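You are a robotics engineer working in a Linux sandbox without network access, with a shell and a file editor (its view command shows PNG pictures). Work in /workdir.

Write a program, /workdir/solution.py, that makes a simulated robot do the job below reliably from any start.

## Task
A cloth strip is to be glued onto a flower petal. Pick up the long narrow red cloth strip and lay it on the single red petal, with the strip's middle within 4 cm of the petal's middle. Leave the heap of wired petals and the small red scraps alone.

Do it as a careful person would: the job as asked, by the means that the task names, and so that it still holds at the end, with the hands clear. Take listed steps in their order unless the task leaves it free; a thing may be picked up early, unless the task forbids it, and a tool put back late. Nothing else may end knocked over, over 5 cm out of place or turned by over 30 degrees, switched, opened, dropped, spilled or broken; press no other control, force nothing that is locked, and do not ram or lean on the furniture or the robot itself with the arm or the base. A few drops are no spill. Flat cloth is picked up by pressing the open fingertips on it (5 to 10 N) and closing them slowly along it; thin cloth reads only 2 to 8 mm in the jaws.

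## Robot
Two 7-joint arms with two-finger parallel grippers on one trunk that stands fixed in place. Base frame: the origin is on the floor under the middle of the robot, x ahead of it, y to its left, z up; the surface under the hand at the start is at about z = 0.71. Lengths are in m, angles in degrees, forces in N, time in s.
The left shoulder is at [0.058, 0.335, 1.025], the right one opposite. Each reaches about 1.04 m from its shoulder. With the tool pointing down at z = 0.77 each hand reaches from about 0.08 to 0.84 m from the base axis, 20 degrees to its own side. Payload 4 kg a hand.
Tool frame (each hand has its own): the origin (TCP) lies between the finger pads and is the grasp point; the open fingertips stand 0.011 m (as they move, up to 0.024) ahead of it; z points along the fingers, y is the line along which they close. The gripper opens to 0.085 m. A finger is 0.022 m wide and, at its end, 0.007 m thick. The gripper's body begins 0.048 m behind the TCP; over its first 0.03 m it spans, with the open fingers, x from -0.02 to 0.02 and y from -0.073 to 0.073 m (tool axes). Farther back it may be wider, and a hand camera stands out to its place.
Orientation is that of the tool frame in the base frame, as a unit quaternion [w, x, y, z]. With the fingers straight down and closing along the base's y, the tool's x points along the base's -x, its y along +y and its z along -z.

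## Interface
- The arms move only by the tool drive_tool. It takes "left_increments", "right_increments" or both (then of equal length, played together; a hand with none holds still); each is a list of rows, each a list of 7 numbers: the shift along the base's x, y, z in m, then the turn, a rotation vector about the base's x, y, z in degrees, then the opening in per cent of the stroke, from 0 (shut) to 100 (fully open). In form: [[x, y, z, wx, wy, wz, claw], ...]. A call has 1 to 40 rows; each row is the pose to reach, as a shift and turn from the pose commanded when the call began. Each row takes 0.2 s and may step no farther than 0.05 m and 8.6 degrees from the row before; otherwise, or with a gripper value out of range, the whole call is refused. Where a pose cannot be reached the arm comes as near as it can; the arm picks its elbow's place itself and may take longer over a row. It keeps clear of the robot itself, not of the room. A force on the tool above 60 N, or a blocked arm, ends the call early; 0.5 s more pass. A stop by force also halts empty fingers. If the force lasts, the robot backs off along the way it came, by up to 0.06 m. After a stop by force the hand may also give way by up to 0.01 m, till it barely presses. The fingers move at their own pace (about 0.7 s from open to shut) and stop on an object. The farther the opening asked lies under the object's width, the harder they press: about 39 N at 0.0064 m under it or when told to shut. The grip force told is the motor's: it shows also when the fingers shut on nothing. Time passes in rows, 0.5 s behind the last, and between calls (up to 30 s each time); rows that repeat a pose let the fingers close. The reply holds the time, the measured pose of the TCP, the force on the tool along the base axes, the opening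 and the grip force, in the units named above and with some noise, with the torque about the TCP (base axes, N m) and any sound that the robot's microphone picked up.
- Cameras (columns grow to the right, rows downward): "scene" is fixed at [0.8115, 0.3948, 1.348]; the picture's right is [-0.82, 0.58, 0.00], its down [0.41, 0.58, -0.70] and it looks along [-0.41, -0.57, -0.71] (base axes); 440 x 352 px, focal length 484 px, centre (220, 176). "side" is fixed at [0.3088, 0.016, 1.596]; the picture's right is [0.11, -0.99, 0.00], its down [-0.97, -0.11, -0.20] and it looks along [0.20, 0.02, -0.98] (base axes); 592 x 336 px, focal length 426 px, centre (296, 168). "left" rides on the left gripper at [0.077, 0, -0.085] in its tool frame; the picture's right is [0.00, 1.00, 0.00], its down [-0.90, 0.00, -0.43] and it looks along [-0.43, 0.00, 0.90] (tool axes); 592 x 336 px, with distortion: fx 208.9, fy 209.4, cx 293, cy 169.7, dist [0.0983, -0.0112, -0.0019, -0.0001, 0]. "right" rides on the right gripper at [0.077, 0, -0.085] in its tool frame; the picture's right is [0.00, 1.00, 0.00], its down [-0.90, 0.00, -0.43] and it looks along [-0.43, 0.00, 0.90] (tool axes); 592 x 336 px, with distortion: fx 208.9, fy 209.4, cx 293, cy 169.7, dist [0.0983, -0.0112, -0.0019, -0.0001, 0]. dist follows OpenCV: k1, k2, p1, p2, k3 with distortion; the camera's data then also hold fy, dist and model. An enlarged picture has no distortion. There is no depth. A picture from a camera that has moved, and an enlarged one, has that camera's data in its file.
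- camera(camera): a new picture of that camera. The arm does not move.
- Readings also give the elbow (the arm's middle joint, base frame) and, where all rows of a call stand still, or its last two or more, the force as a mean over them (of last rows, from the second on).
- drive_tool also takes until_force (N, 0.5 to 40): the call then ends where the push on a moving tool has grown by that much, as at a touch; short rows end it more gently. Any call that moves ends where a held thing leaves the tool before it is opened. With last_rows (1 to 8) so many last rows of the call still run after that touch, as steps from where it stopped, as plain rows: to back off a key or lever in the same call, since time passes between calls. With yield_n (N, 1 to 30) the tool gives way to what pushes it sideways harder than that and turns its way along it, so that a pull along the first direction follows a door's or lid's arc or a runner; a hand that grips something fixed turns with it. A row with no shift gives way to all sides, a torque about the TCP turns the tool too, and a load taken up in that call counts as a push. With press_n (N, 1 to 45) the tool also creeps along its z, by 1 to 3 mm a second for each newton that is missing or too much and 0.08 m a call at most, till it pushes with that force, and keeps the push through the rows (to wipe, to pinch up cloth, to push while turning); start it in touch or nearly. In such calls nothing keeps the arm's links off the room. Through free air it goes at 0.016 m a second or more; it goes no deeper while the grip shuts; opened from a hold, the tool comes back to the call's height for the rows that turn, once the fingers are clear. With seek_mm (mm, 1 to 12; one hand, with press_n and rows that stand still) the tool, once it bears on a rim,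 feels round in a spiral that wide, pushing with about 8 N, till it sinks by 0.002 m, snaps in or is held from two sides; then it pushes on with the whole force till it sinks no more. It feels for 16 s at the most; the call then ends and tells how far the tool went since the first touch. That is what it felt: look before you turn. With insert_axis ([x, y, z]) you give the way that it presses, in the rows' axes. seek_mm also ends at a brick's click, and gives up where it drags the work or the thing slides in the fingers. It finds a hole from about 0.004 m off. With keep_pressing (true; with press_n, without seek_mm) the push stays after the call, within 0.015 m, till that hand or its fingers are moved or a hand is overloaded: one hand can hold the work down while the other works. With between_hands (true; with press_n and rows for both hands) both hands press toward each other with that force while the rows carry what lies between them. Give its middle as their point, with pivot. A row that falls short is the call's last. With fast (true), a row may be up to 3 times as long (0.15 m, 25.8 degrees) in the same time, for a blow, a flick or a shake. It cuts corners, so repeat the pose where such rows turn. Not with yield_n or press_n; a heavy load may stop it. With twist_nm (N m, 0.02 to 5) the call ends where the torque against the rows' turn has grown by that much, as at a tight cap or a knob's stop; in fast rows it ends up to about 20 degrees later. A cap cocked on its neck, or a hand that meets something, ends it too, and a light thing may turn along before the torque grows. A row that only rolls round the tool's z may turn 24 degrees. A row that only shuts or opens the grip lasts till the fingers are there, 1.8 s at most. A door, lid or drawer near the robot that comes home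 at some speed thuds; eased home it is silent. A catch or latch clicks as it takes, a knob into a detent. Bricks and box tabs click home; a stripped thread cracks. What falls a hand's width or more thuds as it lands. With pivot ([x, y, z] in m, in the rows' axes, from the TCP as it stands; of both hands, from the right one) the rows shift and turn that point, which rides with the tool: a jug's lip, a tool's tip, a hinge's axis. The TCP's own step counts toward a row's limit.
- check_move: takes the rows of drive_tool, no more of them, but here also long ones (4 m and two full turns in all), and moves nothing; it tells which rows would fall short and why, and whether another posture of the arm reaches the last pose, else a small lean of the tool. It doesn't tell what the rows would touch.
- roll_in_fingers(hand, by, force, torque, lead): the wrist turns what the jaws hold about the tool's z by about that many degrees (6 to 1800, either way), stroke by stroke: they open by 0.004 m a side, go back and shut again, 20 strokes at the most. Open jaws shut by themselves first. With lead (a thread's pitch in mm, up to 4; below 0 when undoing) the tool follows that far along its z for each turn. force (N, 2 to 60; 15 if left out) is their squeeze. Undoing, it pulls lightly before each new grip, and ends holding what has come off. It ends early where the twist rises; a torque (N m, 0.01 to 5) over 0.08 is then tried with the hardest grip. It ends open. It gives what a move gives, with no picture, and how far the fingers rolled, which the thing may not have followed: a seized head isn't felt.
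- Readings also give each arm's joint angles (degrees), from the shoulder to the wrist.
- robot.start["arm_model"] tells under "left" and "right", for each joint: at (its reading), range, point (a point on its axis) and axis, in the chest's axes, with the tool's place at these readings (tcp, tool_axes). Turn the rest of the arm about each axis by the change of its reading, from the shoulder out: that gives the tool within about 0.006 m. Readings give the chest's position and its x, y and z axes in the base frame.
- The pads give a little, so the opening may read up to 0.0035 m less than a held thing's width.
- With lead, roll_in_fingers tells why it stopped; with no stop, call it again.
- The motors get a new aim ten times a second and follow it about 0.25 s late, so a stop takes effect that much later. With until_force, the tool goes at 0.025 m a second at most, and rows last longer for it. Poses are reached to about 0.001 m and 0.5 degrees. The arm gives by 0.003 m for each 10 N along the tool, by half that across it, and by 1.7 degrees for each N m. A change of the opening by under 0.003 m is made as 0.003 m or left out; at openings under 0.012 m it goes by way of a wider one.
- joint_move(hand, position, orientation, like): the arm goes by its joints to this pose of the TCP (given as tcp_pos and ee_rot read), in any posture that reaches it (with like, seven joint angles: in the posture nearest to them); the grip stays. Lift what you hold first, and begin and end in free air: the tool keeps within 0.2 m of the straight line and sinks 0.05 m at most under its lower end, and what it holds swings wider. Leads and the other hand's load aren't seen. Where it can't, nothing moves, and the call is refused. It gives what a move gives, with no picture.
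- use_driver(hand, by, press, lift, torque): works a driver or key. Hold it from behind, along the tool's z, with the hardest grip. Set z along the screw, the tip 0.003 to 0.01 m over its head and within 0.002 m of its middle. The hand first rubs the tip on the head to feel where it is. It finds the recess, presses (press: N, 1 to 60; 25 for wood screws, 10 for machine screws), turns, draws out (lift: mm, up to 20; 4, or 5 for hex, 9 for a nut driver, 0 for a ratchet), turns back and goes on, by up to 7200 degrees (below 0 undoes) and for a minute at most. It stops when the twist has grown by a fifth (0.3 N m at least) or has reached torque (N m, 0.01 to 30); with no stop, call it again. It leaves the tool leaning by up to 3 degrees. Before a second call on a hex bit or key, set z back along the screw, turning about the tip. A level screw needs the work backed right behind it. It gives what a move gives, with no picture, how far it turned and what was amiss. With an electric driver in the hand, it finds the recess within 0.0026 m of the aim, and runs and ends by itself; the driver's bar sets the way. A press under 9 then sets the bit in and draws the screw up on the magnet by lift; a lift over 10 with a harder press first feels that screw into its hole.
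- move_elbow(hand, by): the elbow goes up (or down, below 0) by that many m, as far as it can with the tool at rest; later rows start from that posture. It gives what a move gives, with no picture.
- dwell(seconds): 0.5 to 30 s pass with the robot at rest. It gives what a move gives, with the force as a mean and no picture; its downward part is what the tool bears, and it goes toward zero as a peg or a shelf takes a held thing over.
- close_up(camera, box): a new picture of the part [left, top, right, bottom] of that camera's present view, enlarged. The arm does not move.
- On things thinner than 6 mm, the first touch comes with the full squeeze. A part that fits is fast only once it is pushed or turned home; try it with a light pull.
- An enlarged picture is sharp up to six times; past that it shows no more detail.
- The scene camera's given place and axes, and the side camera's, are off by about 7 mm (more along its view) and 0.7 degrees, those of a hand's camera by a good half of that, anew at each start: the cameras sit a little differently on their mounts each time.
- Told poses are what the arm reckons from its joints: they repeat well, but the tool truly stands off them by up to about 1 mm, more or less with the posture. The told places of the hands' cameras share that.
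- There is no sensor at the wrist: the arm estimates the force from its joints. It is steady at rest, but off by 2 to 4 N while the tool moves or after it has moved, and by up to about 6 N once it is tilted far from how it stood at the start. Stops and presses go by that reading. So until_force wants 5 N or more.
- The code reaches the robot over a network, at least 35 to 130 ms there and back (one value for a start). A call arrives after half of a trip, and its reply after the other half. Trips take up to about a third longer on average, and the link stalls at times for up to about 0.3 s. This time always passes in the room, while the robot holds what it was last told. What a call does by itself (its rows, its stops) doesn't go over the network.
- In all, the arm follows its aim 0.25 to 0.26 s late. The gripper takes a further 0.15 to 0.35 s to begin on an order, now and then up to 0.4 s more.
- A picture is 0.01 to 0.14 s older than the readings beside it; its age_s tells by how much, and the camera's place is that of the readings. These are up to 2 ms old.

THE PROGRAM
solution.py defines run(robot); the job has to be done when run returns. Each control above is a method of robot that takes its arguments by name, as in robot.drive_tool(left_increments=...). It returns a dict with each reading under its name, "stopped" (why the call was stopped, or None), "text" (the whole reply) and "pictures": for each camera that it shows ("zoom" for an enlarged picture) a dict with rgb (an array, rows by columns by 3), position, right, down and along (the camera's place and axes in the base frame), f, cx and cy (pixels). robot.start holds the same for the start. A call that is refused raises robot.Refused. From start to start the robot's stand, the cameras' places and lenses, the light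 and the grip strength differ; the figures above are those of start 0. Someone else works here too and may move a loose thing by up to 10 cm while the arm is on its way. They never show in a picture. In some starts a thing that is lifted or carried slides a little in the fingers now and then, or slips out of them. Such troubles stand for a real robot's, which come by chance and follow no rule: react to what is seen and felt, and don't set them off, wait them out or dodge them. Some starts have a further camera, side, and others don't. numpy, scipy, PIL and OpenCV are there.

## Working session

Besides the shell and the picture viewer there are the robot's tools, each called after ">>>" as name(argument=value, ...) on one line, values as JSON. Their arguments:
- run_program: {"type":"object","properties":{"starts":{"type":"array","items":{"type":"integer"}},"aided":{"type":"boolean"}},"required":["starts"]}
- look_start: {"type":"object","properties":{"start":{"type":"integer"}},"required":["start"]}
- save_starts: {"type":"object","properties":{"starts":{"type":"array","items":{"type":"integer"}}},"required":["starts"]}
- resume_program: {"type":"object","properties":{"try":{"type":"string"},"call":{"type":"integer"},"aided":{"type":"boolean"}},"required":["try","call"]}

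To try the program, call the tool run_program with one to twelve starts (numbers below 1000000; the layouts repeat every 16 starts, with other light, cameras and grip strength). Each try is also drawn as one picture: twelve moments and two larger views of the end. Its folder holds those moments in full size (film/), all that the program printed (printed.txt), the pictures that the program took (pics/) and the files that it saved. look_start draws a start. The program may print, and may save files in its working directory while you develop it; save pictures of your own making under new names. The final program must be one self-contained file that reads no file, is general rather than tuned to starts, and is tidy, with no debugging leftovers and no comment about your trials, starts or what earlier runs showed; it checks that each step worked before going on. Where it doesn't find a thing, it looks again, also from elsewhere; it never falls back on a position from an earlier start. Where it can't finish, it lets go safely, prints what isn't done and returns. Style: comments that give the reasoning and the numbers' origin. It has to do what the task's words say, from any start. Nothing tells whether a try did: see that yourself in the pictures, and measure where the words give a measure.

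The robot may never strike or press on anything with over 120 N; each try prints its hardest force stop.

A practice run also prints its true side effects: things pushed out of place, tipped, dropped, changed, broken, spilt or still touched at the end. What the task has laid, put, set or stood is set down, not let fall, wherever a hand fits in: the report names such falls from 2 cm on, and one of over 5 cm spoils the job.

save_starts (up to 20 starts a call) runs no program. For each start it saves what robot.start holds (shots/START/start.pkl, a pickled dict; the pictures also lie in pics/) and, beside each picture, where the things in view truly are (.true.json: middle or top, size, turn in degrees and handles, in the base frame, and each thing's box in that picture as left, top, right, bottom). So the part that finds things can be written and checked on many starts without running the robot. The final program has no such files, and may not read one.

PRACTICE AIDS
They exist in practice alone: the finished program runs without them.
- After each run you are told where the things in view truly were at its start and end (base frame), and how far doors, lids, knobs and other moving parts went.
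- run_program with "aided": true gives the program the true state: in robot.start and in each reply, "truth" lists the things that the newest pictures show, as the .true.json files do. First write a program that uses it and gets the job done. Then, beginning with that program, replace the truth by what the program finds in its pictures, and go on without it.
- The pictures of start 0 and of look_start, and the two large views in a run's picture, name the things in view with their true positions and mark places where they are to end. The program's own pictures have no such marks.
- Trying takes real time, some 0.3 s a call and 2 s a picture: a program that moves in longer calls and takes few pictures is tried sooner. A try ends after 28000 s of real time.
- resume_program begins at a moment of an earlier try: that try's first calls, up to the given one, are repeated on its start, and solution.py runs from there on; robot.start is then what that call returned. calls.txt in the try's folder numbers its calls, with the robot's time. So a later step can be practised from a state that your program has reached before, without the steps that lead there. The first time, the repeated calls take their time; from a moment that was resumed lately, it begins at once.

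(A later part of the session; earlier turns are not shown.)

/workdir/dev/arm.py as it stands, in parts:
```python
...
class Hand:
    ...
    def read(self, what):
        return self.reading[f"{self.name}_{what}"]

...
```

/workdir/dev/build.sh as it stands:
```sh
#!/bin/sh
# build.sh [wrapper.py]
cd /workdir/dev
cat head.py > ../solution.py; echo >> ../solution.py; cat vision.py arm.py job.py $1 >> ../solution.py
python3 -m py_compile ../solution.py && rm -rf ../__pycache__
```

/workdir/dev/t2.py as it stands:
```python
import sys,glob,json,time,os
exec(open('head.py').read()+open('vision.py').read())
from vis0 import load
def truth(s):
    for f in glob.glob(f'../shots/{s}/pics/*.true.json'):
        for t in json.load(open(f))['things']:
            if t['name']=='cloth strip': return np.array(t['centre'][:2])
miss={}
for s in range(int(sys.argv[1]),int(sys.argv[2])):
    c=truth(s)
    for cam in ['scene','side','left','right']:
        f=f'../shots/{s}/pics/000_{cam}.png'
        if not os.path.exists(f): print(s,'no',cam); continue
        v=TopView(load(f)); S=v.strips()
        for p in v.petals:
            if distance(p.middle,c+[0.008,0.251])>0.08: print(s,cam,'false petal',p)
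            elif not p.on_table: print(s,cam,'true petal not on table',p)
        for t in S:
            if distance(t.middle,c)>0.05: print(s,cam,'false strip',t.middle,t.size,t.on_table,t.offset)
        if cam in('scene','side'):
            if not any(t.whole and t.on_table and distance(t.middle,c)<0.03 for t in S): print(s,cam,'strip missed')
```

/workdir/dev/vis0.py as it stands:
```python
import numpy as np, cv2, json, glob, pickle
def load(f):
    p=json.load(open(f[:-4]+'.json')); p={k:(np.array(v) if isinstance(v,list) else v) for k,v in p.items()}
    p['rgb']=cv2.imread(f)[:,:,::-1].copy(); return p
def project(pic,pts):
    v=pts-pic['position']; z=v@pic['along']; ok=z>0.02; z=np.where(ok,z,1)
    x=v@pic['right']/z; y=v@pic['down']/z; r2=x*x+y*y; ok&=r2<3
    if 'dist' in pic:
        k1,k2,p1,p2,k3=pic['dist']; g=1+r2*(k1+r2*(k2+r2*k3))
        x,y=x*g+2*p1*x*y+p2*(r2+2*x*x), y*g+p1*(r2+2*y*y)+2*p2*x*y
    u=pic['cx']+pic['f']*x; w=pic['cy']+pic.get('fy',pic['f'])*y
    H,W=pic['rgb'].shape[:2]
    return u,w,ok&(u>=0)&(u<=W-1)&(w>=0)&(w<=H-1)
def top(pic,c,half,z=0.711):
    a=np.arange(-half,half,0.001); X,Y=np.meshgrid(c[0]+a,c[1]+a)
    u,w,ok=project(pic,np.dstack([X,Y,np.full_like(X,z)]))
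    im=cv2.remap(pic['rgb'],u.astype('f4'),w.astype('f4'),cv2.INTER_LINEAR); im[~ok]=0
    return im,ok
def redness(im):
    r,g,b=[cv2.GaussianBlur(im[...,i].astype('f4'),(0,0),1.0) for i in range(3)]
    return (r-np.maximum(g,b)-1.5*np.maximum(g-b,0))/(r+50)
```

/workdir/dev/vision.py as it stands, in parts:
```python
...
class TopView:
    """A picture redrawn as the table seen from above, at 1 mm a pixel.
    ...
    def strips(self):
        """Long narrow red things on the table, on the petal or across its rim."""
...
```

>>> run_program(starts=[0,1,2,3,5,6,7], aided=true)

```text
start 0: the program ran to its end; ended at 64 s after 51 calls; force stops 0; side effects: none; picture: runs/014_start0/film.png
truly, at the start (base frame, m): cloth strip middle [0.5, -0.15, 0.711], its own corners [[0.581, -0.121, 0.711], [0.415, -0.165, 0.71], [0.419, -0.179, 0.71], [0.585, -0.135, 0.711]], 100% lying open; plain petal middle [0.511, 0.1, 0.712], its own corners [[0.444, 0.145, 0.71], [0.42, 0.068, 0.71], [0.562, 0.034, 0.71], [0.581, 0.149, 0.71]], 100% lying open; stem wire middle [0.789, 0.309, 0.721], turned -7.0 degrees; stem wire middle [0.79, 0.306, 0.721], turned -7.0 degrees; stem wire middle [0.792, 0.312, 0.721], turned -7.0 degrees; stem wire middle [0.8, 0.291, 0.721], turned -5.0 degrees; stem wire middle [0.8, 0.303, 0.721], turned -7.0 degrees; stem wire middle [0.8, 0.3, 0.721], turned -6.0 degrees; stem wire middle [0.803, 0.288, 0.721], turned -5.0 degrees; stem wire middle [0.803, 0.282, 0.721], turned -4.0 degrees; stem wire middle [0.806, 0.294, 0.721], turned -6.0 degrees; stem wire middle [0.806, 0.297, 0.721], turned -6.0 degrees; stem wire middle [0.811, 0.279, 0.721], turned -4.0 degrees; stem wire middle [0.811, 0.285, 0.721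], turned -4.0 degrees; cloth offcut middle [0.822, -0.242, 0.721], its own corners [[0.811, -0.258, 0.72], [0.834, -0.242, 0.721], [0.833, -0.227, 0.72], [0.81, -0.243, 0.72]], 100% lying open; stem wire middle [0.787, 0.063, 0.728], turned -166.0 degrees
truly, at the end (base frame, m): cloth strip middle [0.502, 0.107, 0.715], its own corners [[0.578, 0.141, 0.712], [0.421, 0.086, 0.711], [0.427, 0.071, 0.711], [0.583, 0.127, 0.712]], 100% lying open; plain petal middle [0.504, 0.101, 0.712], its own corners [[0.432, 0.14, 0.71], [0.416, 0.061, 0.71], [0.56, 0.039, 0.71], [0.569, 0.156, 0.71]], 100% lying open; stem wire middle [0.787, 0.063, 0.728], turned -166.0 degrees; stem wire middle [0.803, 0.282, 0.721], turned -4.0 degrees; stem wire middle [0.8, 0.291, 0.721], turned -5.0 degrees; stem wire middle [0.79, 0.306, 0.721], turned -7.0 degrees; stem wire middle [0.803, 0.288, 0.721], turned -5.0 degrees; stem wire middle [0.789, 0.309, 0.721], turned -7.0 degrees; stem wire middle [0.811, 0.279, 0.721], turned -4.0 degrees; stem wire middle [0.792, 0.312, 0.721], turned -7.0 degrees; stem wire middle [0.8, 0.3, 0.721], turned -6.0 degrees; stem wire middle [0.8, 0.303, 0.721], turned -7.0 degrees; stem wire middle [0.811, 0.285, 0.721], turned -4.0 degrees; stem wire middle [0.806, 0.294, 0.721], turned -6.0 degrees; stem wire middle [0.806, 0.297, 0.721], turned -6.0 degrees
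('drop', 'carry', 0.77)
  dropped: strip [0.5, 0.039, 0.713] top 0.721 open 1.0 | petal [0.511, 0.1] h 73 | off 0.062
Setback: the strip slipped out of the fingers.
Done: the strip lies on the petal, 0.5 cm from its middle.
  end: strip [0.502, 0.107, 0.715] top 0.721 open 1.0 | petal [0.504, 0.101] h 79 | off 0.006

start 1: the program ran to its end; ended at 62 s after 49 calls; force stops 0; side effects: none; picture: runs/014_start1/film.png
truly, at the start (base frame, m): cloth strip middle [0.4, -0.15, 0.711], its own corners [[0.481, -0.121, 0.711], [0.315, -0.165, 0.71], [0.319, -0.179, 0.71], [0.485, -0.135, 0.711]], 100% lying open; plain petal middle [0.411, 0.1, 0.712], its own corners [[0.344, 0.145, 0.71], [0.32, 0.068, 0.71], [0.462, 0.034, 0.71], [0.481, 0.149, 0.71]], 100% lying open; stem wire middle [0.703, 0.282, 0.721], turned -4.0 degrees; stem wire middle [0.7, 0.291, 0.721], turned -5.0 degrees; stem wire middle [0.703, 0.288, 0.721], turned -5.0 degrees; stem wire middle [0.711, 0.279, 0.721], turned -4.0 degrees; stem wire middle [0.69, 0.306, 0.721], turned -7.0 degrees; stem wire middle [0.711, 0.285, 0.721], turned -4.0 degrees; stem wire middle [0.687, 0.063, 0.728], turned -166.0 degrees; stem wire middle [0.689, 0.309, 0.721], turned -7.0 degrees; stem wire middle [0.706, 0.294, 0.721], turned -6.0 degrees; stem wire middle [0.7, 0.3, 0.721], turned -6.0 degrees; stem wire middle [0.7, 0.303, 0.721], turned -7.0 degrees; stem wire middle [0.706, 0.297, 0.721], turned -6.0 degrees; stem wire middle [0.692, 0.312, 0.721], turned -7.0 degrees; cloth offcut middle [0.722, -0.242, 0.721], its own corners [[0.711, -0.258, 0.72], [0.734, -0.242, 0.721], [0.733, -0.227, 0.72], [0.71, -0.243, 0.72]], 100% lying open
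truly, at the end (base frame, m): cloth strip middle [0.408, 0.104, 0.714], its own corners [[0.483, 0.142, 0.713], [0.327, 0.081, 0.711], [0.332, 0.067, 0.711], [0.489, 0.128, 0.712]], 100% lying open; plain petal middle [0.411, 0.1, 0.712], its own corners [[0.341, 0.142, 0.71], [0.322, 0.064, 0.71], [0.466, 0.037, 0.71], [0.478, 0.154, 0.71]], 100% lying open; stem wire middle [0.687, 0.063, 0.728], turned -166.0 degrees; stem wire middle [0.703, 0.282, 0.721], turned -4.0 degrees; stem wire middle [0.7, 0.291, 0.721], turned -5.0 degrees; stem wire middle [0.69, 0.306, 0.721], turned -7.0 degrees; stem wire middle [0.703, 0.288, 0.721], turned -5.0 degrees; stem wire middle [0.689, 0.309, 0.721], turned -7.0 degrees; stem wire middle [0.711, 0.279, 0.721], turned -4.0 degrees; stem wire middle [0.7, 0.3, 0.721], turned -6.0 degrees; stem wire middle [0.692, 0.312, 0.721], turned -7.0 degrees; stem wire middle [0.7, 0.303, 0.721], turned -7.0 degrees; stem wire middle [0.711, 0.285, 0.721], turned -4.0 degrees; stem wire middle [0.706, 0.294, 0.721], turned -6.0 degrees; stem wire middle [0.706, 0.297, 0.721], turned -6.0 degrees
('drop', 'carry', 0.85)
  dropped: strip [0.411, 0.058, 0.714] top 0.721 open 1.0 | petal [0.411, 0.1] h 73 | off 0.042
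Setback: the strip slipped out of the fingers.
Done: the strip lies on the petal, 0.3 cm from its middle.
  end: strip [0.408, 0.104, 0.714] top 0.719 open 1.0 | petal [0.411, 0.1] h 76 | off 0.005

start 2: the program ran to its end; ended at 64 s after 51 calls; force stops 0; side effects: none; picture: runs/014_start2/film.png
truly, at the start (base frame, m): cloth strip middle [0.45, -0.15, 0.711], its own corners [[0.531, -0.121, 0.711], [0.365, -0.165, 0.71], [0.369, -0.179, 0.71], [0.535, -0.135, 0.711]], 100% lying open; plain petal middle [0.461, 0.1, 0.712], its own corners [[0.394, 0.145, 0.71], [0.37, 0.068, 0.71], [0.512, 0.034, 0.71], [0.531, 0.149, 0.71]], 100% lying open; stem wire middle [0.753, 0.282, 0.721], turned -4.0 degrees; stem wire middle [0.75, 0.291, 0.721], turned -5.0 degrees; stem wire middle [0.74, 0.306, 0.721], turned -7.0 degrees; stem wire middle [0.753, 0.288, 0.721], turned -5.0 degrees; stem wire middle [0.739, 0.309, 0.721], turned -7.0 degrees; stem wire middle [0.761, 0.279, 0.721], turned -4.0 degrees; stem wire middle [0.75, 0.3, 0.721], turned -6.0 degrees; stem wire middle [0.742, 0.312, 0.721], turned -7.0 degrees; stem wire middle [0.75, 0.303, 0.721], turned -7.0 degrees; stem wire middle [0.761, 0.285, 0.721], turned -4.0 degrees; stem wire middle [0.756, 0.294, 0.721], turned -6.0 degrees; stem wire middle [0.756, 0.297, 0.721], turned -6.0 degrees; stem wire middle [0.737, 0.063, 0.728], turned -166.0 degrees; cloth offcut middle [0.772, -0.242, 0.721], its own corners [[0.761, -0.258, 0.72], [0.784, -0.242, 0.721], [0.783, -0.227, 0.72], [0.76, -0.243, 0.72]], 100% lying open
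truly, at the end (base frame, m): cloth strip middle [0.461, 0.108, 0.714], its own corners [[0.537, 0.142, 0.712], [0.38, 0.086, 0.711], [0.385, 0.072, 0.711], [0.542, 0.128, 0.711]], 100% lying open; plain petal middle [0.462, 0.098, 0.712], its own corners [[0.397, 0.148, 0.71], [0.369, 0.072, 0.71], [0.509, 0.029, 0.71], [0.535, 0.144, 0.71]], 100% lying open; stem wire middle [0.737, 0.063, 0.728], turned -166.0 degrees; stem wire middle [0.753, 0.282, 0.721], turned -4.0 degrees; stem wire middle [0.75, 0.291, 0.721], turned -5.0 degrees; stem wire middle [0.74, 0.306, 0.721], turned -7.0 degrees; stem wire middle [0.753, 0.288, 0.721], turned -5.0 degrees; stem wire middle [0.739, 0.309, 0.721], turned -7.0 degrees; stem wire middle [0.761, 0.279, 0.721], turned -4.0 degrees; stem wire middle [0.75, 0.3, 0.721], turned -6.0 degrees; stem wire middle [0.742, 0.312, 0.721], turned -7.0 degrees; stem wire middle [0.761, 0.285, 0.721], turned -4.0 degrees; stem wire middle [0.75, 0.303, 0.721], turned -7.0 degrees; stem wire middle [0.756, 0.294, 0.721], turned -6.0 degrees; stem wire middle [0.756, 0.297, 0.721], turned -6.0 degrees; glue gun cord middle [0.805, -0.127, 0.731]
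('drop', 'carry', 0.77)
  dropped: strip [0.447, 0.035, 0.713] top 0.721 open 1.0 | petal [0.461, 0.1] h 73 | off 0.066
Setback: the strip slipped out of the fingers.
Done: the strip lies on the petal, 0.8 cm from its middle.
  end: strip [0.461, 0.108, 0.714] top 0.721 open 1.0 | petal [0.462, 0.098] h 70 | off 0.010

start 3: the program ran to its end; ended at 33 s after 30 calls; force stops 0; side effects: none; picture: runs/014_start3/film.png
truly, at the start (base frame, m): cloth strip middle [0.5, -0.15, 0.711], its own corners [[0.581, -0.121, 0.711], [0.415, -0.165, 0.71], [0.419, -0.179, 0.71], [0.585, -0.135, 0.711]], 100% lying open; plain petal middle [0.511, 0.1, 0.712], its own corners [[0.444, 0.145, 0.71], [0.42, 0.068, 0.71], [0.562, 0.034, 0.71], [0.581, 0.149, 0.71]], 100% lying open; stem wire middle [0.789, 0.309, 0.721], turned -7.0 degrees; stem wire middle [0.79, 0.306, 0.721], turned -7.0 degrees; stem wire middle [0.792, 0.312, 0.721], turned -7.0 degrees; cloth offcut middle [0.822, -0.242, 0.721], its own corners [[0.811, -0.258, 0.72], [0.834, -0.242, 0.721], [0.833, -0.227, 0.72], [0.81, -0.243, 0.72]], 100% lying open; stem wire middle [0.8, 0.291, 0.721], turned -5.0 degrees; stem wire middle [0.8, 0.303, 0.721], turned -7.0 degrees; stem wire middle [0.8, 0.3, 0.721], turned -6.0 degrees; stem wire middle [0.803, 0.282, 0.721], turned -4.0 degrees; stem wire middle [0.803, 0.288, 0.721], turned -5.0 degrees; cloth offcut middle [0.825, -0.221, 0.721], its own corners [[0.81, -0.229, 0.72], [0.838, -0.225, 0.721], [0.839, -0.212, 0.72], [0.811, -0.217, 0.72]], 100% lying open; stem wire middle [0.806, 0.294, 0.721], turned -6.0 degrees; stem wire middle [0.806, 0.297, 0.721], turned -6.0 degrees; stem wire middle [0.811, 0.279, 0.721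], turned -4.0 degrees; stem wire middle [0.811, 0.285, 0.721], turned -4.0 degrees
truly, at the end (base frame, m): cloth strip middle [0.505, 0.104, 0.714], its own corners [[0.577, 0.134, 0.713], [0.428, 0.088, 0.711], [0.432, 0.073, 0.711], [0.582, 0.12, 0.713]], 100% lying open; plain petal middle [0.511, 0.1, 0.712], its own corners [[0.444, 0.145, 0.71], [0.42, 0.068, 0.71], [0.562, 0.033, 0.71], [0.581, 0.149, 0.71]], 100% lying open; stem wire middle [0.787, 0.063, 0.728], turned -166.0 degrees; stem wire middle [0.803, 0.282, 0.721], turned -4.0 degrees; stem wire middle [0.8, 0.291, 0.721], turned -5.0 degrees; stem wire middle [0.79, 0.306, 0.721], turned -7.0 degrees; stem wire middle [0.789, 0.309, 0.721], turned -7.0 degrees; stem wire middle [0.803, 0.288, 0.721], turned -5.0 degrees; stem wire middle [0.811, 0.279, 0.721], turned -4.0 degrees; stem wire middle [0.792, 0.312, 0.721], turned -7.0 degrees; stem wire middle [0.8, 0.3, 0.721], turned -6.0 degrees; stem wire middle [0.8, 0.303, 0.721], turned -7.0 degrees; stem wire middle [0.811, 0.285, 0.721], turned -4.0 degrees; stem wire middle [0.806, 0.294, 0.721], turned -6.0 degrees; stem wire middle [0.806, 0.297, 0.721], turned -6.0 degrees
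truly, parts that move: glue stick in the gun slides from 0 (shut) to 90 (open) mm: -0 at the start, -0 to -0 on the way, -0 at the end
('drop', 'lower', 0.4)
  dropped: strip [0.505, 0.104, 0.714] top 0.722 open 1.0 | petal [0.511, 0.1] h 73 | off 0.007
Setback: the strip slipped out of the fingers.
Done: the strip lies on the petal, 0.5 cm from its middle.
  end: strip [0.505, 0.104, 0.714] top 0.722 open 1.0 | petal [0.511, 0.1] h 73 | off 0.007

start 5: the program ran to its end; ended at 38 s after 27 calls; force stops 0; side effects: none; picture: runs/014_start5/film.png
truly, at the start (base frame, m): cloth strip middle [0.45, -0.15, 0.711], its own corners [[0.531, -0.12, 0.711], [0.365, -0.164, 0.71], [0.369, -0.179, 0.71], [0.535, -0.135, 0.711]], 100% lying open; plain petal middle [0.461, 0.1, 0.712], its own corners [[0.394, 0.145, 0.71], [0.37, 0.069, 0.71], [0.512, 0.034, 0.71], [0.531, 0.149, 0.71]], 100% lying open; cloth offcut middle [0.772, -0.242, 0.721], its own corners [[0.761, -0.258, 0.72], [0.784, -0.242, 0.721], [0.783, -0.227, 0.72], [0.76, -0.243, 0.72]], 100% lying open; cloth offcut middle [0.775, -0.221, 0.721], its own corners [[0.76, -0.229, 0.72], [0.788, -0.225, 0.721], [0.789, -0.212, 0.72], [0.761, -0.217, 0.72]], 100% lying open; cloth offcut middle [0.779, -0.309, 0.721], its own corners [[0.761, -0.316, 0.72], [0.796, -0.312, 0.72], [0.797, -0.301, 0.72], [0.762, -0.305, 0.72]], 100% lying open; cloth offcut middle [0.793, -0.251, 0.721], its own corners [[0.781, -0.253, 0.721], [0.806, -0.265, 0.722], [0.805, -0.249, 0.722], [0.78, -0.237, 0.72]], 100% lying open; cloth offcut middle [0.793, -0.274, 0.721], its own corners [[0.787, -0.283, 0.72], [0.809, -0.275, 0.721], [0.8, -0.265, 0.721], [0.778, -0.273, 0.72]], 100%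 lying open; cloth offcut middle [0.802, -0.23, 0.721], its own corners [[0.79, -0.243, 0.72], [0.817, -0.23, 0.72], [0.814, -0.217, 0.72], [0.787, -0.23, 0.72]], 100% lying open; cloth offcut middle [0.808, -0.251, 0.722], its own corners [[0.795, -0.257, 0.722], [0.817, -0.257, 0.722], [0.822, -0.245, 0.722], [0.8, -0.245, 0.722]], 100% lying open; cloth offcut middle [0.81, -0.266, 0.721], its own corners [[0.811, -0.279, 0.72], [0.822, -0.256, 0.721], [0.809, -0.253, 0.721], [0.798, -0.276, 0.72]], 100% lying open; cloth offcut middle [0.809, -0.207, 0.721], its own corners [[0.795, -0.207, 0.72], [0.817, -0.218, 0.72], [0.823, -0.207, 0.72], [0.801, -0.197, 0.72]], 100% lying open; cloth offcut middle [0.823, -0.255, 0.72], its own corners [[0.809, -0.243, 0.72], [0.823, -0.267, 0.72], [0.838, -0.266, 0.72], [0.824, -0.242, 0.72]], 100% lying open; cloth offcut middle [0.827, -0.24, 0.721], its own corners [[0.825, -0.251, 0.721], [0.842, -0.234, 0.721], [0.829, -0.23, 0.721], [0.812, -0.247, 0.721]], 100% lying open; glue gun cord middle [0.805, -0.127, 0.731]; cloth offcut middle [0.834, -0.229, 0.72], its own corners [[0.818, -0.232, 0.72], [0.847, -0.239, 0.72], [0.85, -0.226, 0.72], [0.821, -0.218, 0.72]], 100% lying open; stem wire middle [0.737, 0.064, 0.728], turned -166.0 degrees
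truly, at the end (base frame, m): cloth strip middle [0.475, 0.1, 0.714], its own corners [[0.546, 0.135, 0.711], [0.398, 0.076, 0.712], [0.404, 0.062, 0.712], [0.551, 0.121, 0.713]], 100% lying open; plain petal middle [0.461, 0.1, 0.712], its own corners [[0.394, 0.145, 0.71], [0.37, 0.069, 0.71], [0.512, 0.034, 0.71], [0.531, 0.15, 0.71]], 100% lying open; stem wire middle [0.737, 0.064, 0.728], turned -166.0 degrees; stem wire middle [0.753, 0.282, 0.721], turned -4.0 degrees; stem wire middle [0.75, 0.291, 0.721], turned -5.0 degrees; stem wire middle [0.74, 0.306, 0.721], turned -7.0 degrees; stem wire middle [0.753, 0.288, 0.721], turned -5.0 degrees; stem wire middle [0.739, 0.309, 0.721], turned -7.0 degrees; stem wire middle [0.761, 0.279, 0.721], turned -4.0 degrees; stem wire middle [0.75, 0.3, 0.721], turned -6.0 degrees; stem wire middle [0.742, 0.312, 0.721], turned -7.0 degrees; stem wire middle [0.761, 0.285, 0.721], turned -4.0 degrees; stem wire middle [0.75, 0.303, 0.721], turned -7.0 degrees; stem wire middle [0.756, 0.294, 0.721], turned -6.0 degrees; stem wire middle [0.756, 0.297, 0.721], turned -6.0 degrees; glue gun cord middle [0.805, -0.127, 0.731]
('drop', 'carry', 1.0)
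  dropped: strip [0.475, 0.1, 0.714] top 0.724 open 1.0 | petal [0.461, 0.1] h 72 | off 0.014
Setback: the strip slipped out of the fingers.
Done: the strip lies on the petal, 1.4 cm from its middle.
  end: strip [0.475, 0.1, 0.714] top 0.724 open 1.0 | petal [0.461, 0.1] h 72 | off 0.014

start 6: the program ran to its end; ended at 32 s after 30 calls; force stops 0; side effects: none; picture: runs/014_start6/film.png
truly, at the start (base frame, m): cloth strip middle [0.5, -0.15, 0.711], its own corners [[0.581, -0.121, 0.711], [0.415, -0.165, 0.71], [0.419, -0.179, 0.71], [0.585, -0.135, 0.711]], 100% lying open; plain petal middle [0.511, 0.1, 0.712], its own corners [[0.444, 0.145, 0.71], [0.42, 0.068, 0.71], [0.562, 0.034, 0.71], [0.581, 0.149, 0.71]], 100% lying open; stem wire middle [0.789, 0.309, 0.721], turned -7.0 degrees; stem wire middle [0.79, 0.306, 0.721], turned -7.0 degrees; stem wire middle [0.792, 0.312, 0.721], turned -7.0 degrees; stem wire middle [0.8, 0.291, 0.721], turned -5.0 degrees; stem wire middle [0.803, 0.282, 0.721], turned -4.0 degrees; stem wire middle [0.803, 0.288, 0.721], turned -5.0 degrees; stem wire middle [0.8, 0.3, 0.721], turned -6.0 degrees; stem wire middle [0.8, 0.303, 0.721], turned -7.0 degrees; stem wire middle [0.806, 0.294, 0.721], turned -6.0 degrees; stem wire middle [0.806, 0.297, 0.721], turned -6.0 degrees; stem wire middle [0.811, 0.279, 0.721], turned -4.0 degrees; stem wire middle [0.811, 0.285, 0.721], turned -4.0 degrees; stem wire middle [0.787, 0.063, 0.728], turned -166.0 degrees; cloth offcut middle [0.822, -0.242, 0.721], its own corners [[0.811, -0.258, 0.72], [0.834, -0.242, 0.721], [0.833, -0.227, 0.72], [0.81, -0.243, 0.72]], 100% lying open
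truly, at the end (base frame, m): cloth strip middle [0.503, 0.101, 0.714], its own corners [[0.58, 0.126, 0.713], [0.424, 0.091, 0.711], [0.428, 0.076, 0.711], [0.583, 0.112, 0.714]], 100% lying open; plain petal middle [0.511, 0.1, 0.712], its own corners [[0.444, 0.145, 0.71], [0.42, 0.068, 0.71], [0.562, 0.033, 0.71], [0.581, 0.149, 0.71]], 100% lying open; stem wire middle [0.787, 0.063, 0.728], turned -166.0 degrees; stem wire middle [0.803, 0.282, 0.721], turned -4.0 degrees; stem wire middle [0.8, 0.291, 0.721], turned -5.0 degrees; stem wire middle [0.79, 0.306, 0.721], turned -7.0 degrees; stem wire middle [0.803, 0.288, 0.721], turned -5.0 degrees; stem wire middle [0.789, 0.309, 0.721], turned -7.0 degrees; stem wire middle [0.811, 0.279, 0.721], turned -4.0 degrees; stem wire middle [0.8, 0.3, 0.721], turned -6.0 degrees; stem wire middle [0.792, 0.312, 0.721], turned -7.0 degrees; stem wire middle [0.8, 0.303, 0.721], turned -7.0 degrees; stem wire middle [0.811, 0.285, 0.721], turned -4.0 degrees; stem wire middle [0.806, 0.294, 0.721], turned -6.0 degrees; stem wire middle [0.806, 0.297, 0.721], turned -6.0 degrees
('drop', 'lower', 0.4)
  dropped: strip [0.503, 0.101, 0.714] top 0.72 open 1.0 | petal [0.511, 0.1] h 73 | off 0.008
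Setback: the strip slipped out of the fingers.
Done: the strip lies on the petal, 0.3 cm from its middle.
  end: strip [0.503, 0.101, 0.714] top 0.72 open 1.0 | petal [0.511, 0.1] h 73 | off 0.008

start 7: the program ran to its end; ended at 58 s after 46 calls; force stops 0; side effects: none; picture: runs/014_start7/film.png
truly, at the start (base frame, m): cloth strip middle [0.4, -0.15, 0.711], its own corners [[0.481, -0.121, 0.711], [0.315, -0.165, 0.71], [0.319, -0.179, 0.71], [0.485, -0.135, 0.711]], 100% lying open; plain petal middle [0.411, 0.1, 0.712], its own corners [[0.344, 0.145, 0.71], [0.32, 0.068, 0.71], [0.462, 0.034, 0.71], [0.481, 0.149, 0.71]], 100% lying open; stem wire middle [0.69, 0.306, 0.721], turned -7.0 degrees; stem wire middle [0.689, 0.309, 0.721], turned -7.0 degrees; stem wire middle [0.7, 0.291, 0.721], turned -5.0 degrees; stem wire middle [0.692, 0.312, 0.721], turned -7.0 degrees; stem wire middle [0.703, 0.282, 0.721], turned -4.0 degrees; stem wire middle [0.703, 0.288, 0.721], turned -5.0 degrees; stem wire middle [0.7, 0.3, 0.721], turned -6.0 degrees; stem wire middle [0.7, 0.303, 0.721], turned -7.0 degrees; stem wire middle [0.706, 0.294, 0.721], turned -6.0 degrees; stem wire middle [0.706, 0.297, 0.721], turned -6.0 degrees; stem wire middle [0.711, 0.279, 0.721], turned -4.0 degrees; stem wire middle [0.711, 0.285, 0.721], turned -4.0 degrees; cloth offcut middle [0.722, -0.242, 0.721], its own corners [[0.711, -0.258, 0.72], [0.734, -0.242, 0.721], [0.733, -0.227, 0.72], [0.71, -0.243, 0.72]], 100% lying open; cloth offcut middle [0.725, -0.221, 0.721], its own corners [[0.71, -0.229, 0.72], [0.738, -0.225, 0.721], [0.739, -0.212, 0.72], [0.711, -0.217, 0.72]], 100% lying open
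truly, at the end (base frame, m): cloth strip middle [0.411, 0.101, 0.715], its own corners [[0.478, 0.142, 0.712], [0.341, 0.067, 0.713], [0.35, 0.055, 0.712], [0.484, 0.129, 0.712]], 100% lying open; plain petal middle [0.412, 0.099, 0.712], its own corners [[0.346, 0.146, 0.71], [0.32, 0.069, 0.71], [0.462, 0.032, 0.71], [0.483, 0.147, 0.71]], 100% lying open; stem wire middle [0.687, 0.063, 0.728], turned -166.0 degrees; stem wire middle [0.703, 0.282, 0.721], turned -4.0 degrees; stem wire middle [0.7, 0.291, 0.721], turned -5.0 degrees; stem wire middle [0.69, 0.306, 0.721], turned -7.0 degrees; stem wire middle [0.703, 0.288, 0.721], turned -5.0 degrees; stem wire middle [0.689, 0.309, 0.721], turned -7.0 degrees; stem wire middle [0.711, 0.279, 0.721], turned -4.0 degrees; stem wire middle [0.692, 0.312, 0.721], turned -7.0 degrees; stem wire middle [0.7, 0.3, 0.721], turned -6.0 degrees; stem wire middle [0.7, 0.303, 0.721], turned -7.0 degrees; stem wire middle [0.711, 0.285, 0.721], turned -4.0 degrees; stem wire middle [0.706, 0.294, 0.721], turned -6.0 degrees; stem wire middle [0.706, 0.297, 0.721], turned -6.0 degrees
('drop', 'lift', 0.5)
  dropped: strip [0.407, -0.148, 0.712] top 0.719 open 1.0 | petal [0.411, 0.1] h 73 | off 0.248
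Setback: the strip slipped out of the fingers.
Done: the strip lies on the petal, 0.5 cm from its middle.
  end: strip [0.411, 0.101, 0.715] top 0.728 open 1.0 | petal [0.412, 0.099] h 71 | off 0.002
```

```bash
cd /workdir/dev && python3 t2.py 0 36; cat > w5.py <<'EOF'


# ---- dev wrapper: no side camera; on odd rounds the left hand works
_run = run
class P:
    def __init__(s, r):
        s.r = r; s.Refused = r.Refused
        s.start = {**r.start, 'pictures': {k: v for k, v in r.start['pictures'].items() if k != 'side'}}
    def camera(s, camera):
        assert camera != 'side'
        print('look', camera, end='; ')
        return s.r.camera(camera=camera)
    def __getattr__(s, n): return getattr(s.r, n)
def run(robot):
    _run(P(robot))
EOF
./build.sh w5.py
python3 - <<'EOF'
import pickle,glob,json,numpy as np
exec(open('head.py').read()+open('vision.py').read())
from vis0 import load
for s in range(36):
    out=[]
    for cam in ['scene','right','left']:
        v=TopView(load(f'../shots/{s}/pics/000_{cam}.png'))
        out.append(''.join(['S' if any(t.whole and t.on_table for t in v.strips()) else '-','P' if any(t.whole and t.on_table for t in v.petals) else '-']))
    print(s,*out,end=' | ')
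EOF
```

```text
0 left false petal Petal(middle=array([0.86284315, 0.3841168 ]), heading=110.0, size=0.009883999999999999, whole=False, on_table=np.False_)
1 side false petal Petal(middle=array([0.79278232, 0.37659828]), heading=143.0, size=0.0266635, whole=True, on_table=np.False_)
1 side false strip [0.79333537 0.30359507] 0.068 False 0.0730053060551259
1 side false strip [0.74485208 0.40979401] 0.124 False 0.05830321693332028
1 left false petal Petal(middle=array([0.85486621, 0.32528305]), heading=9.0, size=0.008475, whole=False, on_table=np.False_)
1 left false petal Petal(middle=array([0.76724551, 0.44684417]), heading=38.0, size=0.008688, whole=False, on_table=np.False_)
1 left false strip [0.7367624  0.40236329] 0.08700000000000001 False inf
3 side false petal Petal(middle=array([0.86321834, 0.37068211]), heading=115.0, size=0.0078585, whole=False, on_table=np.False_)
3 side false strip [0.86247702 0.40536861] 0.131 False 0.034694419870204385
3 left false petal Petal(middle=array([0.85841619, 0.38155736]), heading=112.0, size=0.011713, whole=False, on_table=np.False_)
3 left false strip [0.87290349 0.44592646] 0.085 False 0.06597926373634563
4 left false petal Petal(middle=array([0.84443491, 0.31715464]), heading=3.0, size=0.011665499999999999, whole=False, on_table=np.False_)
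4 left false petal Petal(middle=array([0.76852861, 0.44339526]), heading=41.0, size=0.009855, whole=False, on_table=np.False_)
4 left false strip [0.78378398 0.3042155 ] 0.085 False 0.06201578241512726
4 left false strip [0.71876711 0.37659223] 0.064 False 0.08329977406497359
4 left false strip [0.80020319 0.47934599] 0.149 False 0.04791380945596973
5 scene false petal Petal(middle=array([0.84568008, 0.39509693]), heading=61.0, size=0.015297, whole=False, on_table=np.False_)
5 scene false strip [0.86589084 0.52429629] 0.088 True inf
5 left false petal Petal(middle=array([0.8555865, 0.3341883]), heading=56.0, size=0.0088485, whole=False, on_table=np.False_)
5 left false strip [0.85511181 0.30654182] 0.082 False 0.02765055096773848
7 side false strip [ 0.85970474 -0.0660797 ] 0.07200000000000001 False inf
7 left false petal Petal(middle=array([0.82599849, 0.35244092]), heading=177.0, size=0.023811, whole=True, on_table=np.False_)
7 left false strip [0.80606825 0.29687003] 0.074 False 0.05903675286070278
7 left false strip [0.71442605 0.42636588] 0.149 False inf
8 side false petal Petal(middle=array([0.83854255, 0.42369147]), heading=55.0, size=0.0158805, whole=False, on_table=np.False_)
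8 side false strip [0.8303241  0.42323978] 0.17 False 0.008230852552093514
8 left false petal Petal(middle=array([0.84422672, 0.35253554]), heading=57.0, size=0.0141505, whole=False, on_table=np.False_)
8 left false strip [0.84678297 0.30429859] 0.074 False 0.048304635435461735
8 right false strip [ 0.8236189  -0.24994137] 0.198 False inf
10 left false petal Petal(middle=array([0.78403738, 0.45947013]), heading=41.0, size=0.011165, whole=False, on_table=np.False_)
10 left false strip [0.74721383 0.4106316 ] 0.112 False 0.061165156654195196
10 left false strip [0.83367533 0.50696308] 0.13 False 0.06869865882694937
11 scene false petal Petal(middle=array([0.84807028, 0.43257758]), heading=88.0, size=0.0197245, whole=False, on_table=np.False_)
11 scene false strip [0.78902196 0.45217651] 0.07100000000000001 False inf
11 left false petal Petal(middle=array([0.85037118, 0.34835666]), heading=122.0, size=0.011765999999999999, whole=False, on_table=np.False_)
11 left false strip [0.84432852 0.34240029] 0.115 False 0.008484817230897347
12 side false petal Petal(middle=array([0.79225163, 0.35502536]), heading=140.0, size=0.024097999999999998, whole=False, on_table=np.False_)
12 side false strip [0.78861741 0.3001845 ] 0.077 False 0.05496115121004772
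12 left false petal Petal(middle=array([0.79162844, 0.45797273]), heading=40.0, size=0.011906499999999999, whole=False, on_table=np.False_)
12 left false strip [0.43244049 0.45547182] 0.076 False inf
13 left false petal Petal(middle=array([0.85217815, 0.33759357]), heading=59.0, size=0.0109655, whole=False, on_table=np.False_)
13 left false strip [0.82036599 0.3152187 ] 0.136 False 0.03889278288866439
13 left false strip [0.77348999 0.43607932] 0.1 False inf
16 side false petal Petal(middle=array([0.85972309, 0.42076198]), heading=66.0, size=0.008888, whole=False, on_table=np.False_)
16 side false strip [0.88336766 0.43447823] 0.089 False 0.027334978377663764
16 side false strip [0.41403064 0.46377942] 0.065 False inf
17 left false petal Petal(middle=array([0.85613836, 0.32143791]), heading=7.0, size=0.0076865, whole=False, on_table=np.False_)
17 left false petal Petal(middle=array([0.78666029, 0.46895168]), heading=41.0, size=0.011989999999999999, whole=False, on_table=np.False_)
18 scene false strip [0.4274173  0.18035553] 0.067 True 0.07228227702219478
19 left false petal Petal(middle=array([0.8620165 , 0.35149105]), heading=117.0, size=0.0078905, whole=False, on_table=np.False_)
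19 left false strip [0.85454376 0.38899965] 0.105 False 0.03824573557231286
19 right false strip [ 0.85244093 -0.25588109] 0.135 False inf
20 side false strip [0.29649919 0.5019703 ] 0.069 False inf
20 left false petal Petal(middle=array([0.85432934, 0.31181251]), heading=4.0, size=0.007796999999999999, whole=False, on_table=np.False_)
20 left false petal Petal(middle=array([0.78444236, 0.45232114]), heading=40.0, size=0.011033999999999999, whole=False, on_table=np.False_)
20 left false strip [0.43219421 0.44885396] 0.083 False inf
21 left false petal Petal(middle=array([0.84429533, 0.3580008 ]), heading=122.0, size=0.014815499999999999, whole=False, on_table=np.False_)
21 left false strip [0.8660051  0.29805301] 0.076 False 0.06375775720712336
21 left false strip [0.83315664 0.40644803] 0.156 False 0.04971121146181419
22 scene false petal Petal(middle=array([0.86814148, 0.39995055]), heading=77.0, size=0.0094545, whole=False, on_table=np.False_)
22 scene false strip [0.38371195 0.44104197] 0.062 False inf
22 scene false strip [0.87545839 0.44197137] 0.077 False 0.04265309328835892
22 left false petal Petal(middle=array([0.85830842, 0.36304885]), heading=115.0, size=0.0106045, whole=False, on_table=np.False_)
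22 left false strip [0.86763493 0.39342657] 0.099 False 0.03177719160354877
23 scene false strip [0.46015462 0.35471845] 0.06 True inf
23 side false petal Petal(middle=array([0.80655673, 0.41698021]), heading=27.0, size=0.026127499999999998, whole=False, on_table=np.False_)
23 side false strip [0.35400438 0.37611723] 0.123 False inf
23 side false strip [0.75007854 0.42620307] 0.108 False 0.057226277249685494
23 left false petal Petal(middle=array([0.84651747, 0.32555517]), heading=4.0, size=0.0113455, whole=False, on_table=np.False_)
23 left false petal Petal(middle=array([0.77994399, 0.45787758]), heading=41.0, size=0.010964999999999999, whole=False, on_table=np.False_)
23 left false strip [0.78738835 0.31767419] 0.08700000000000001 False 0.05965201744203233
24 scene false strip [0.33015974 0.42637246] 0.063 False inf
24 left false petal Petal(middle=array([0.84771251, 0.3616386 ]), heading=61.0, size=0.014336499999999999, whole=False, on_table=np.False_)
24 left false strip [0.85236669 0.32721442] 0.122 False 0.03473738758608557
24 left false strip [0.84221199 0.40671629] 0.138 False 0.045412044780379926
26 side false petal Petal(middle=array([0.79023592, 0.46884283]), heading=29.0, size=0.008779, whole=False, on_table=np.False_)
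26 side false strip [0.72619037 0.43602238] 0.083 False 0.07196537136728058
26 side false strip [0.79777879 0.49291642] 0.07200000000000001 False 0.02522762429144902
26 left false petal Petal(middle=array([0.83607803, 0.33112881]), heading=4.0, size=0.0170165, whole=False, on_table=np.False_)
26 left false strip [0.78193719 0.31220585] 0.134 False 0.05735249778708576
27 left false petal Petal(middle=array([0.85750124, 0.32711148]), heading=177.0, size=0.007913, whole=False, on_table=np.False_)
27 left false strip [0.83026232 0.31269264] 0.126 False 0.03081982442838329
28 side false strip [ 0.86317001 -0.07209179] 0.074 False inf
28 left false strip [0.71357622 0.43035431] 0.106 False inf
29 scene false petal Petal(middle=array([0.84173703, 0.43381947]), heading=70.0, size=0.024073999999999998, whole=True, on_table=np.False_)
29 scene false strip [ 0.83688303 -0.20960103] 0.121 False inf
29 scene false strip [0.80418013 0.44755912] 0.099 False 0.03999124208472253
29 scene false strip [0.88535676 0.5268265 ] 0.09 False 0.1027277417225442
29 left false petal Petal(middle=array([0.83733367, 0.36676778]), heading=125.0, size=0.017467, whole=False, on_table=np.False_)
29 left false strip [0.43476496 0.38796769] 0.161 False inf
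29 left false strip [0.85203877 0.42636154] 0.111 False 0.06138123559574207
29 right false strip [ 0.82053974 -0.23579641] 0.20500000000000002 False inf
30 side false strip [ 0.84112514 -0.21031554] 0.12 False inf
30 left false strip [0.78936364 0.44654014] 0.113 False inf
31 left false petal Petal(middle=array([0.85974973, 0.34105644]), heading=64.0, size=0.008702, whole=False, on_table=np.False_)
31 left false strip [0.84156683 0.3262728 ] 0.11800000000000001 False 0.02343446069369473
31 left false strip [0.78482788 0.44579489] 0.113 False inf
32 left false petal Petal(middle=array([0.85766088, 0.3723559 ]), heading=111.0, size=0.0123255, whole=False, on_table=np.False_)
32 left false strip [0.88450477 0.31831269] 0.067 False 0.060342877307492944
32 left false strip [0.86192968 0.38465504] 0.084 False 0.013018886072522792
32 right false strip [ 0.837459   -0.27009196] 0.106 False inf
33 scene strip missed
33 left false petal Petal(middle=array([0.82938933, 0.36091876]), heading=56.0, size=0.0226245, whole=True, on_table=np.False_)
33 left false strip [0.81986959 0.30193655] 0.079 False 0.059745520647143086
33 left false strip [0.77096628 0.39084159] 0.155 False 0.06564014472926369
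34 side false strip [ 0.84225814 -0.23854999] 0.13 False inf
34 side false strip [0.78455851 0.42373656] 0.096 False inf
34 left false petal Petal(middle=array([0.83728602, 0.37799403]), heading=118.0, size=0.02218, whole=True, on_table=np.False_)
34 left false strip [0.82745934 0.42722022] 0.17200000000000001 False 0.05019742908539742
35 left false strip [ 0.84167378 -0.26595992] 0.11 False inf
35 right false strip [ 0.85319093 -0.24891134] 0.138 False inf
0 SP -- -- | 1 SP -- -- | 2 SP -- -- | 3 SP -- -- | 4 SP -- -- | 5 SP -- -- | 6 SP -- -- | 7 SP -- -- | 8 SP -- -- | 9 S- -- -P | 10 SP -- -- | 11 SP -- -- | 12 SP -- -- | 13 SP -- -- | 14 SP -- -- | 15 SP -- -- | 16 SP -- -- | 17 SP -- -- | 18 SP -- -- | 19 SP -- -- | 20 SP -- -- | 21 SP -- -- | 22 SP -- -- | 23 SP -- -- | 24 SP -- -- | 25 SP -- -- | 26 SP -- -- | 27 SP -- -- | 28 SP -- -- | 29 SP -- -- | 30 SP S- -- | 31 SP -- -- | 32 SP S- -- | 33 -P -- -- | 34 SP -- -- | 35 SP -- SP | 
```

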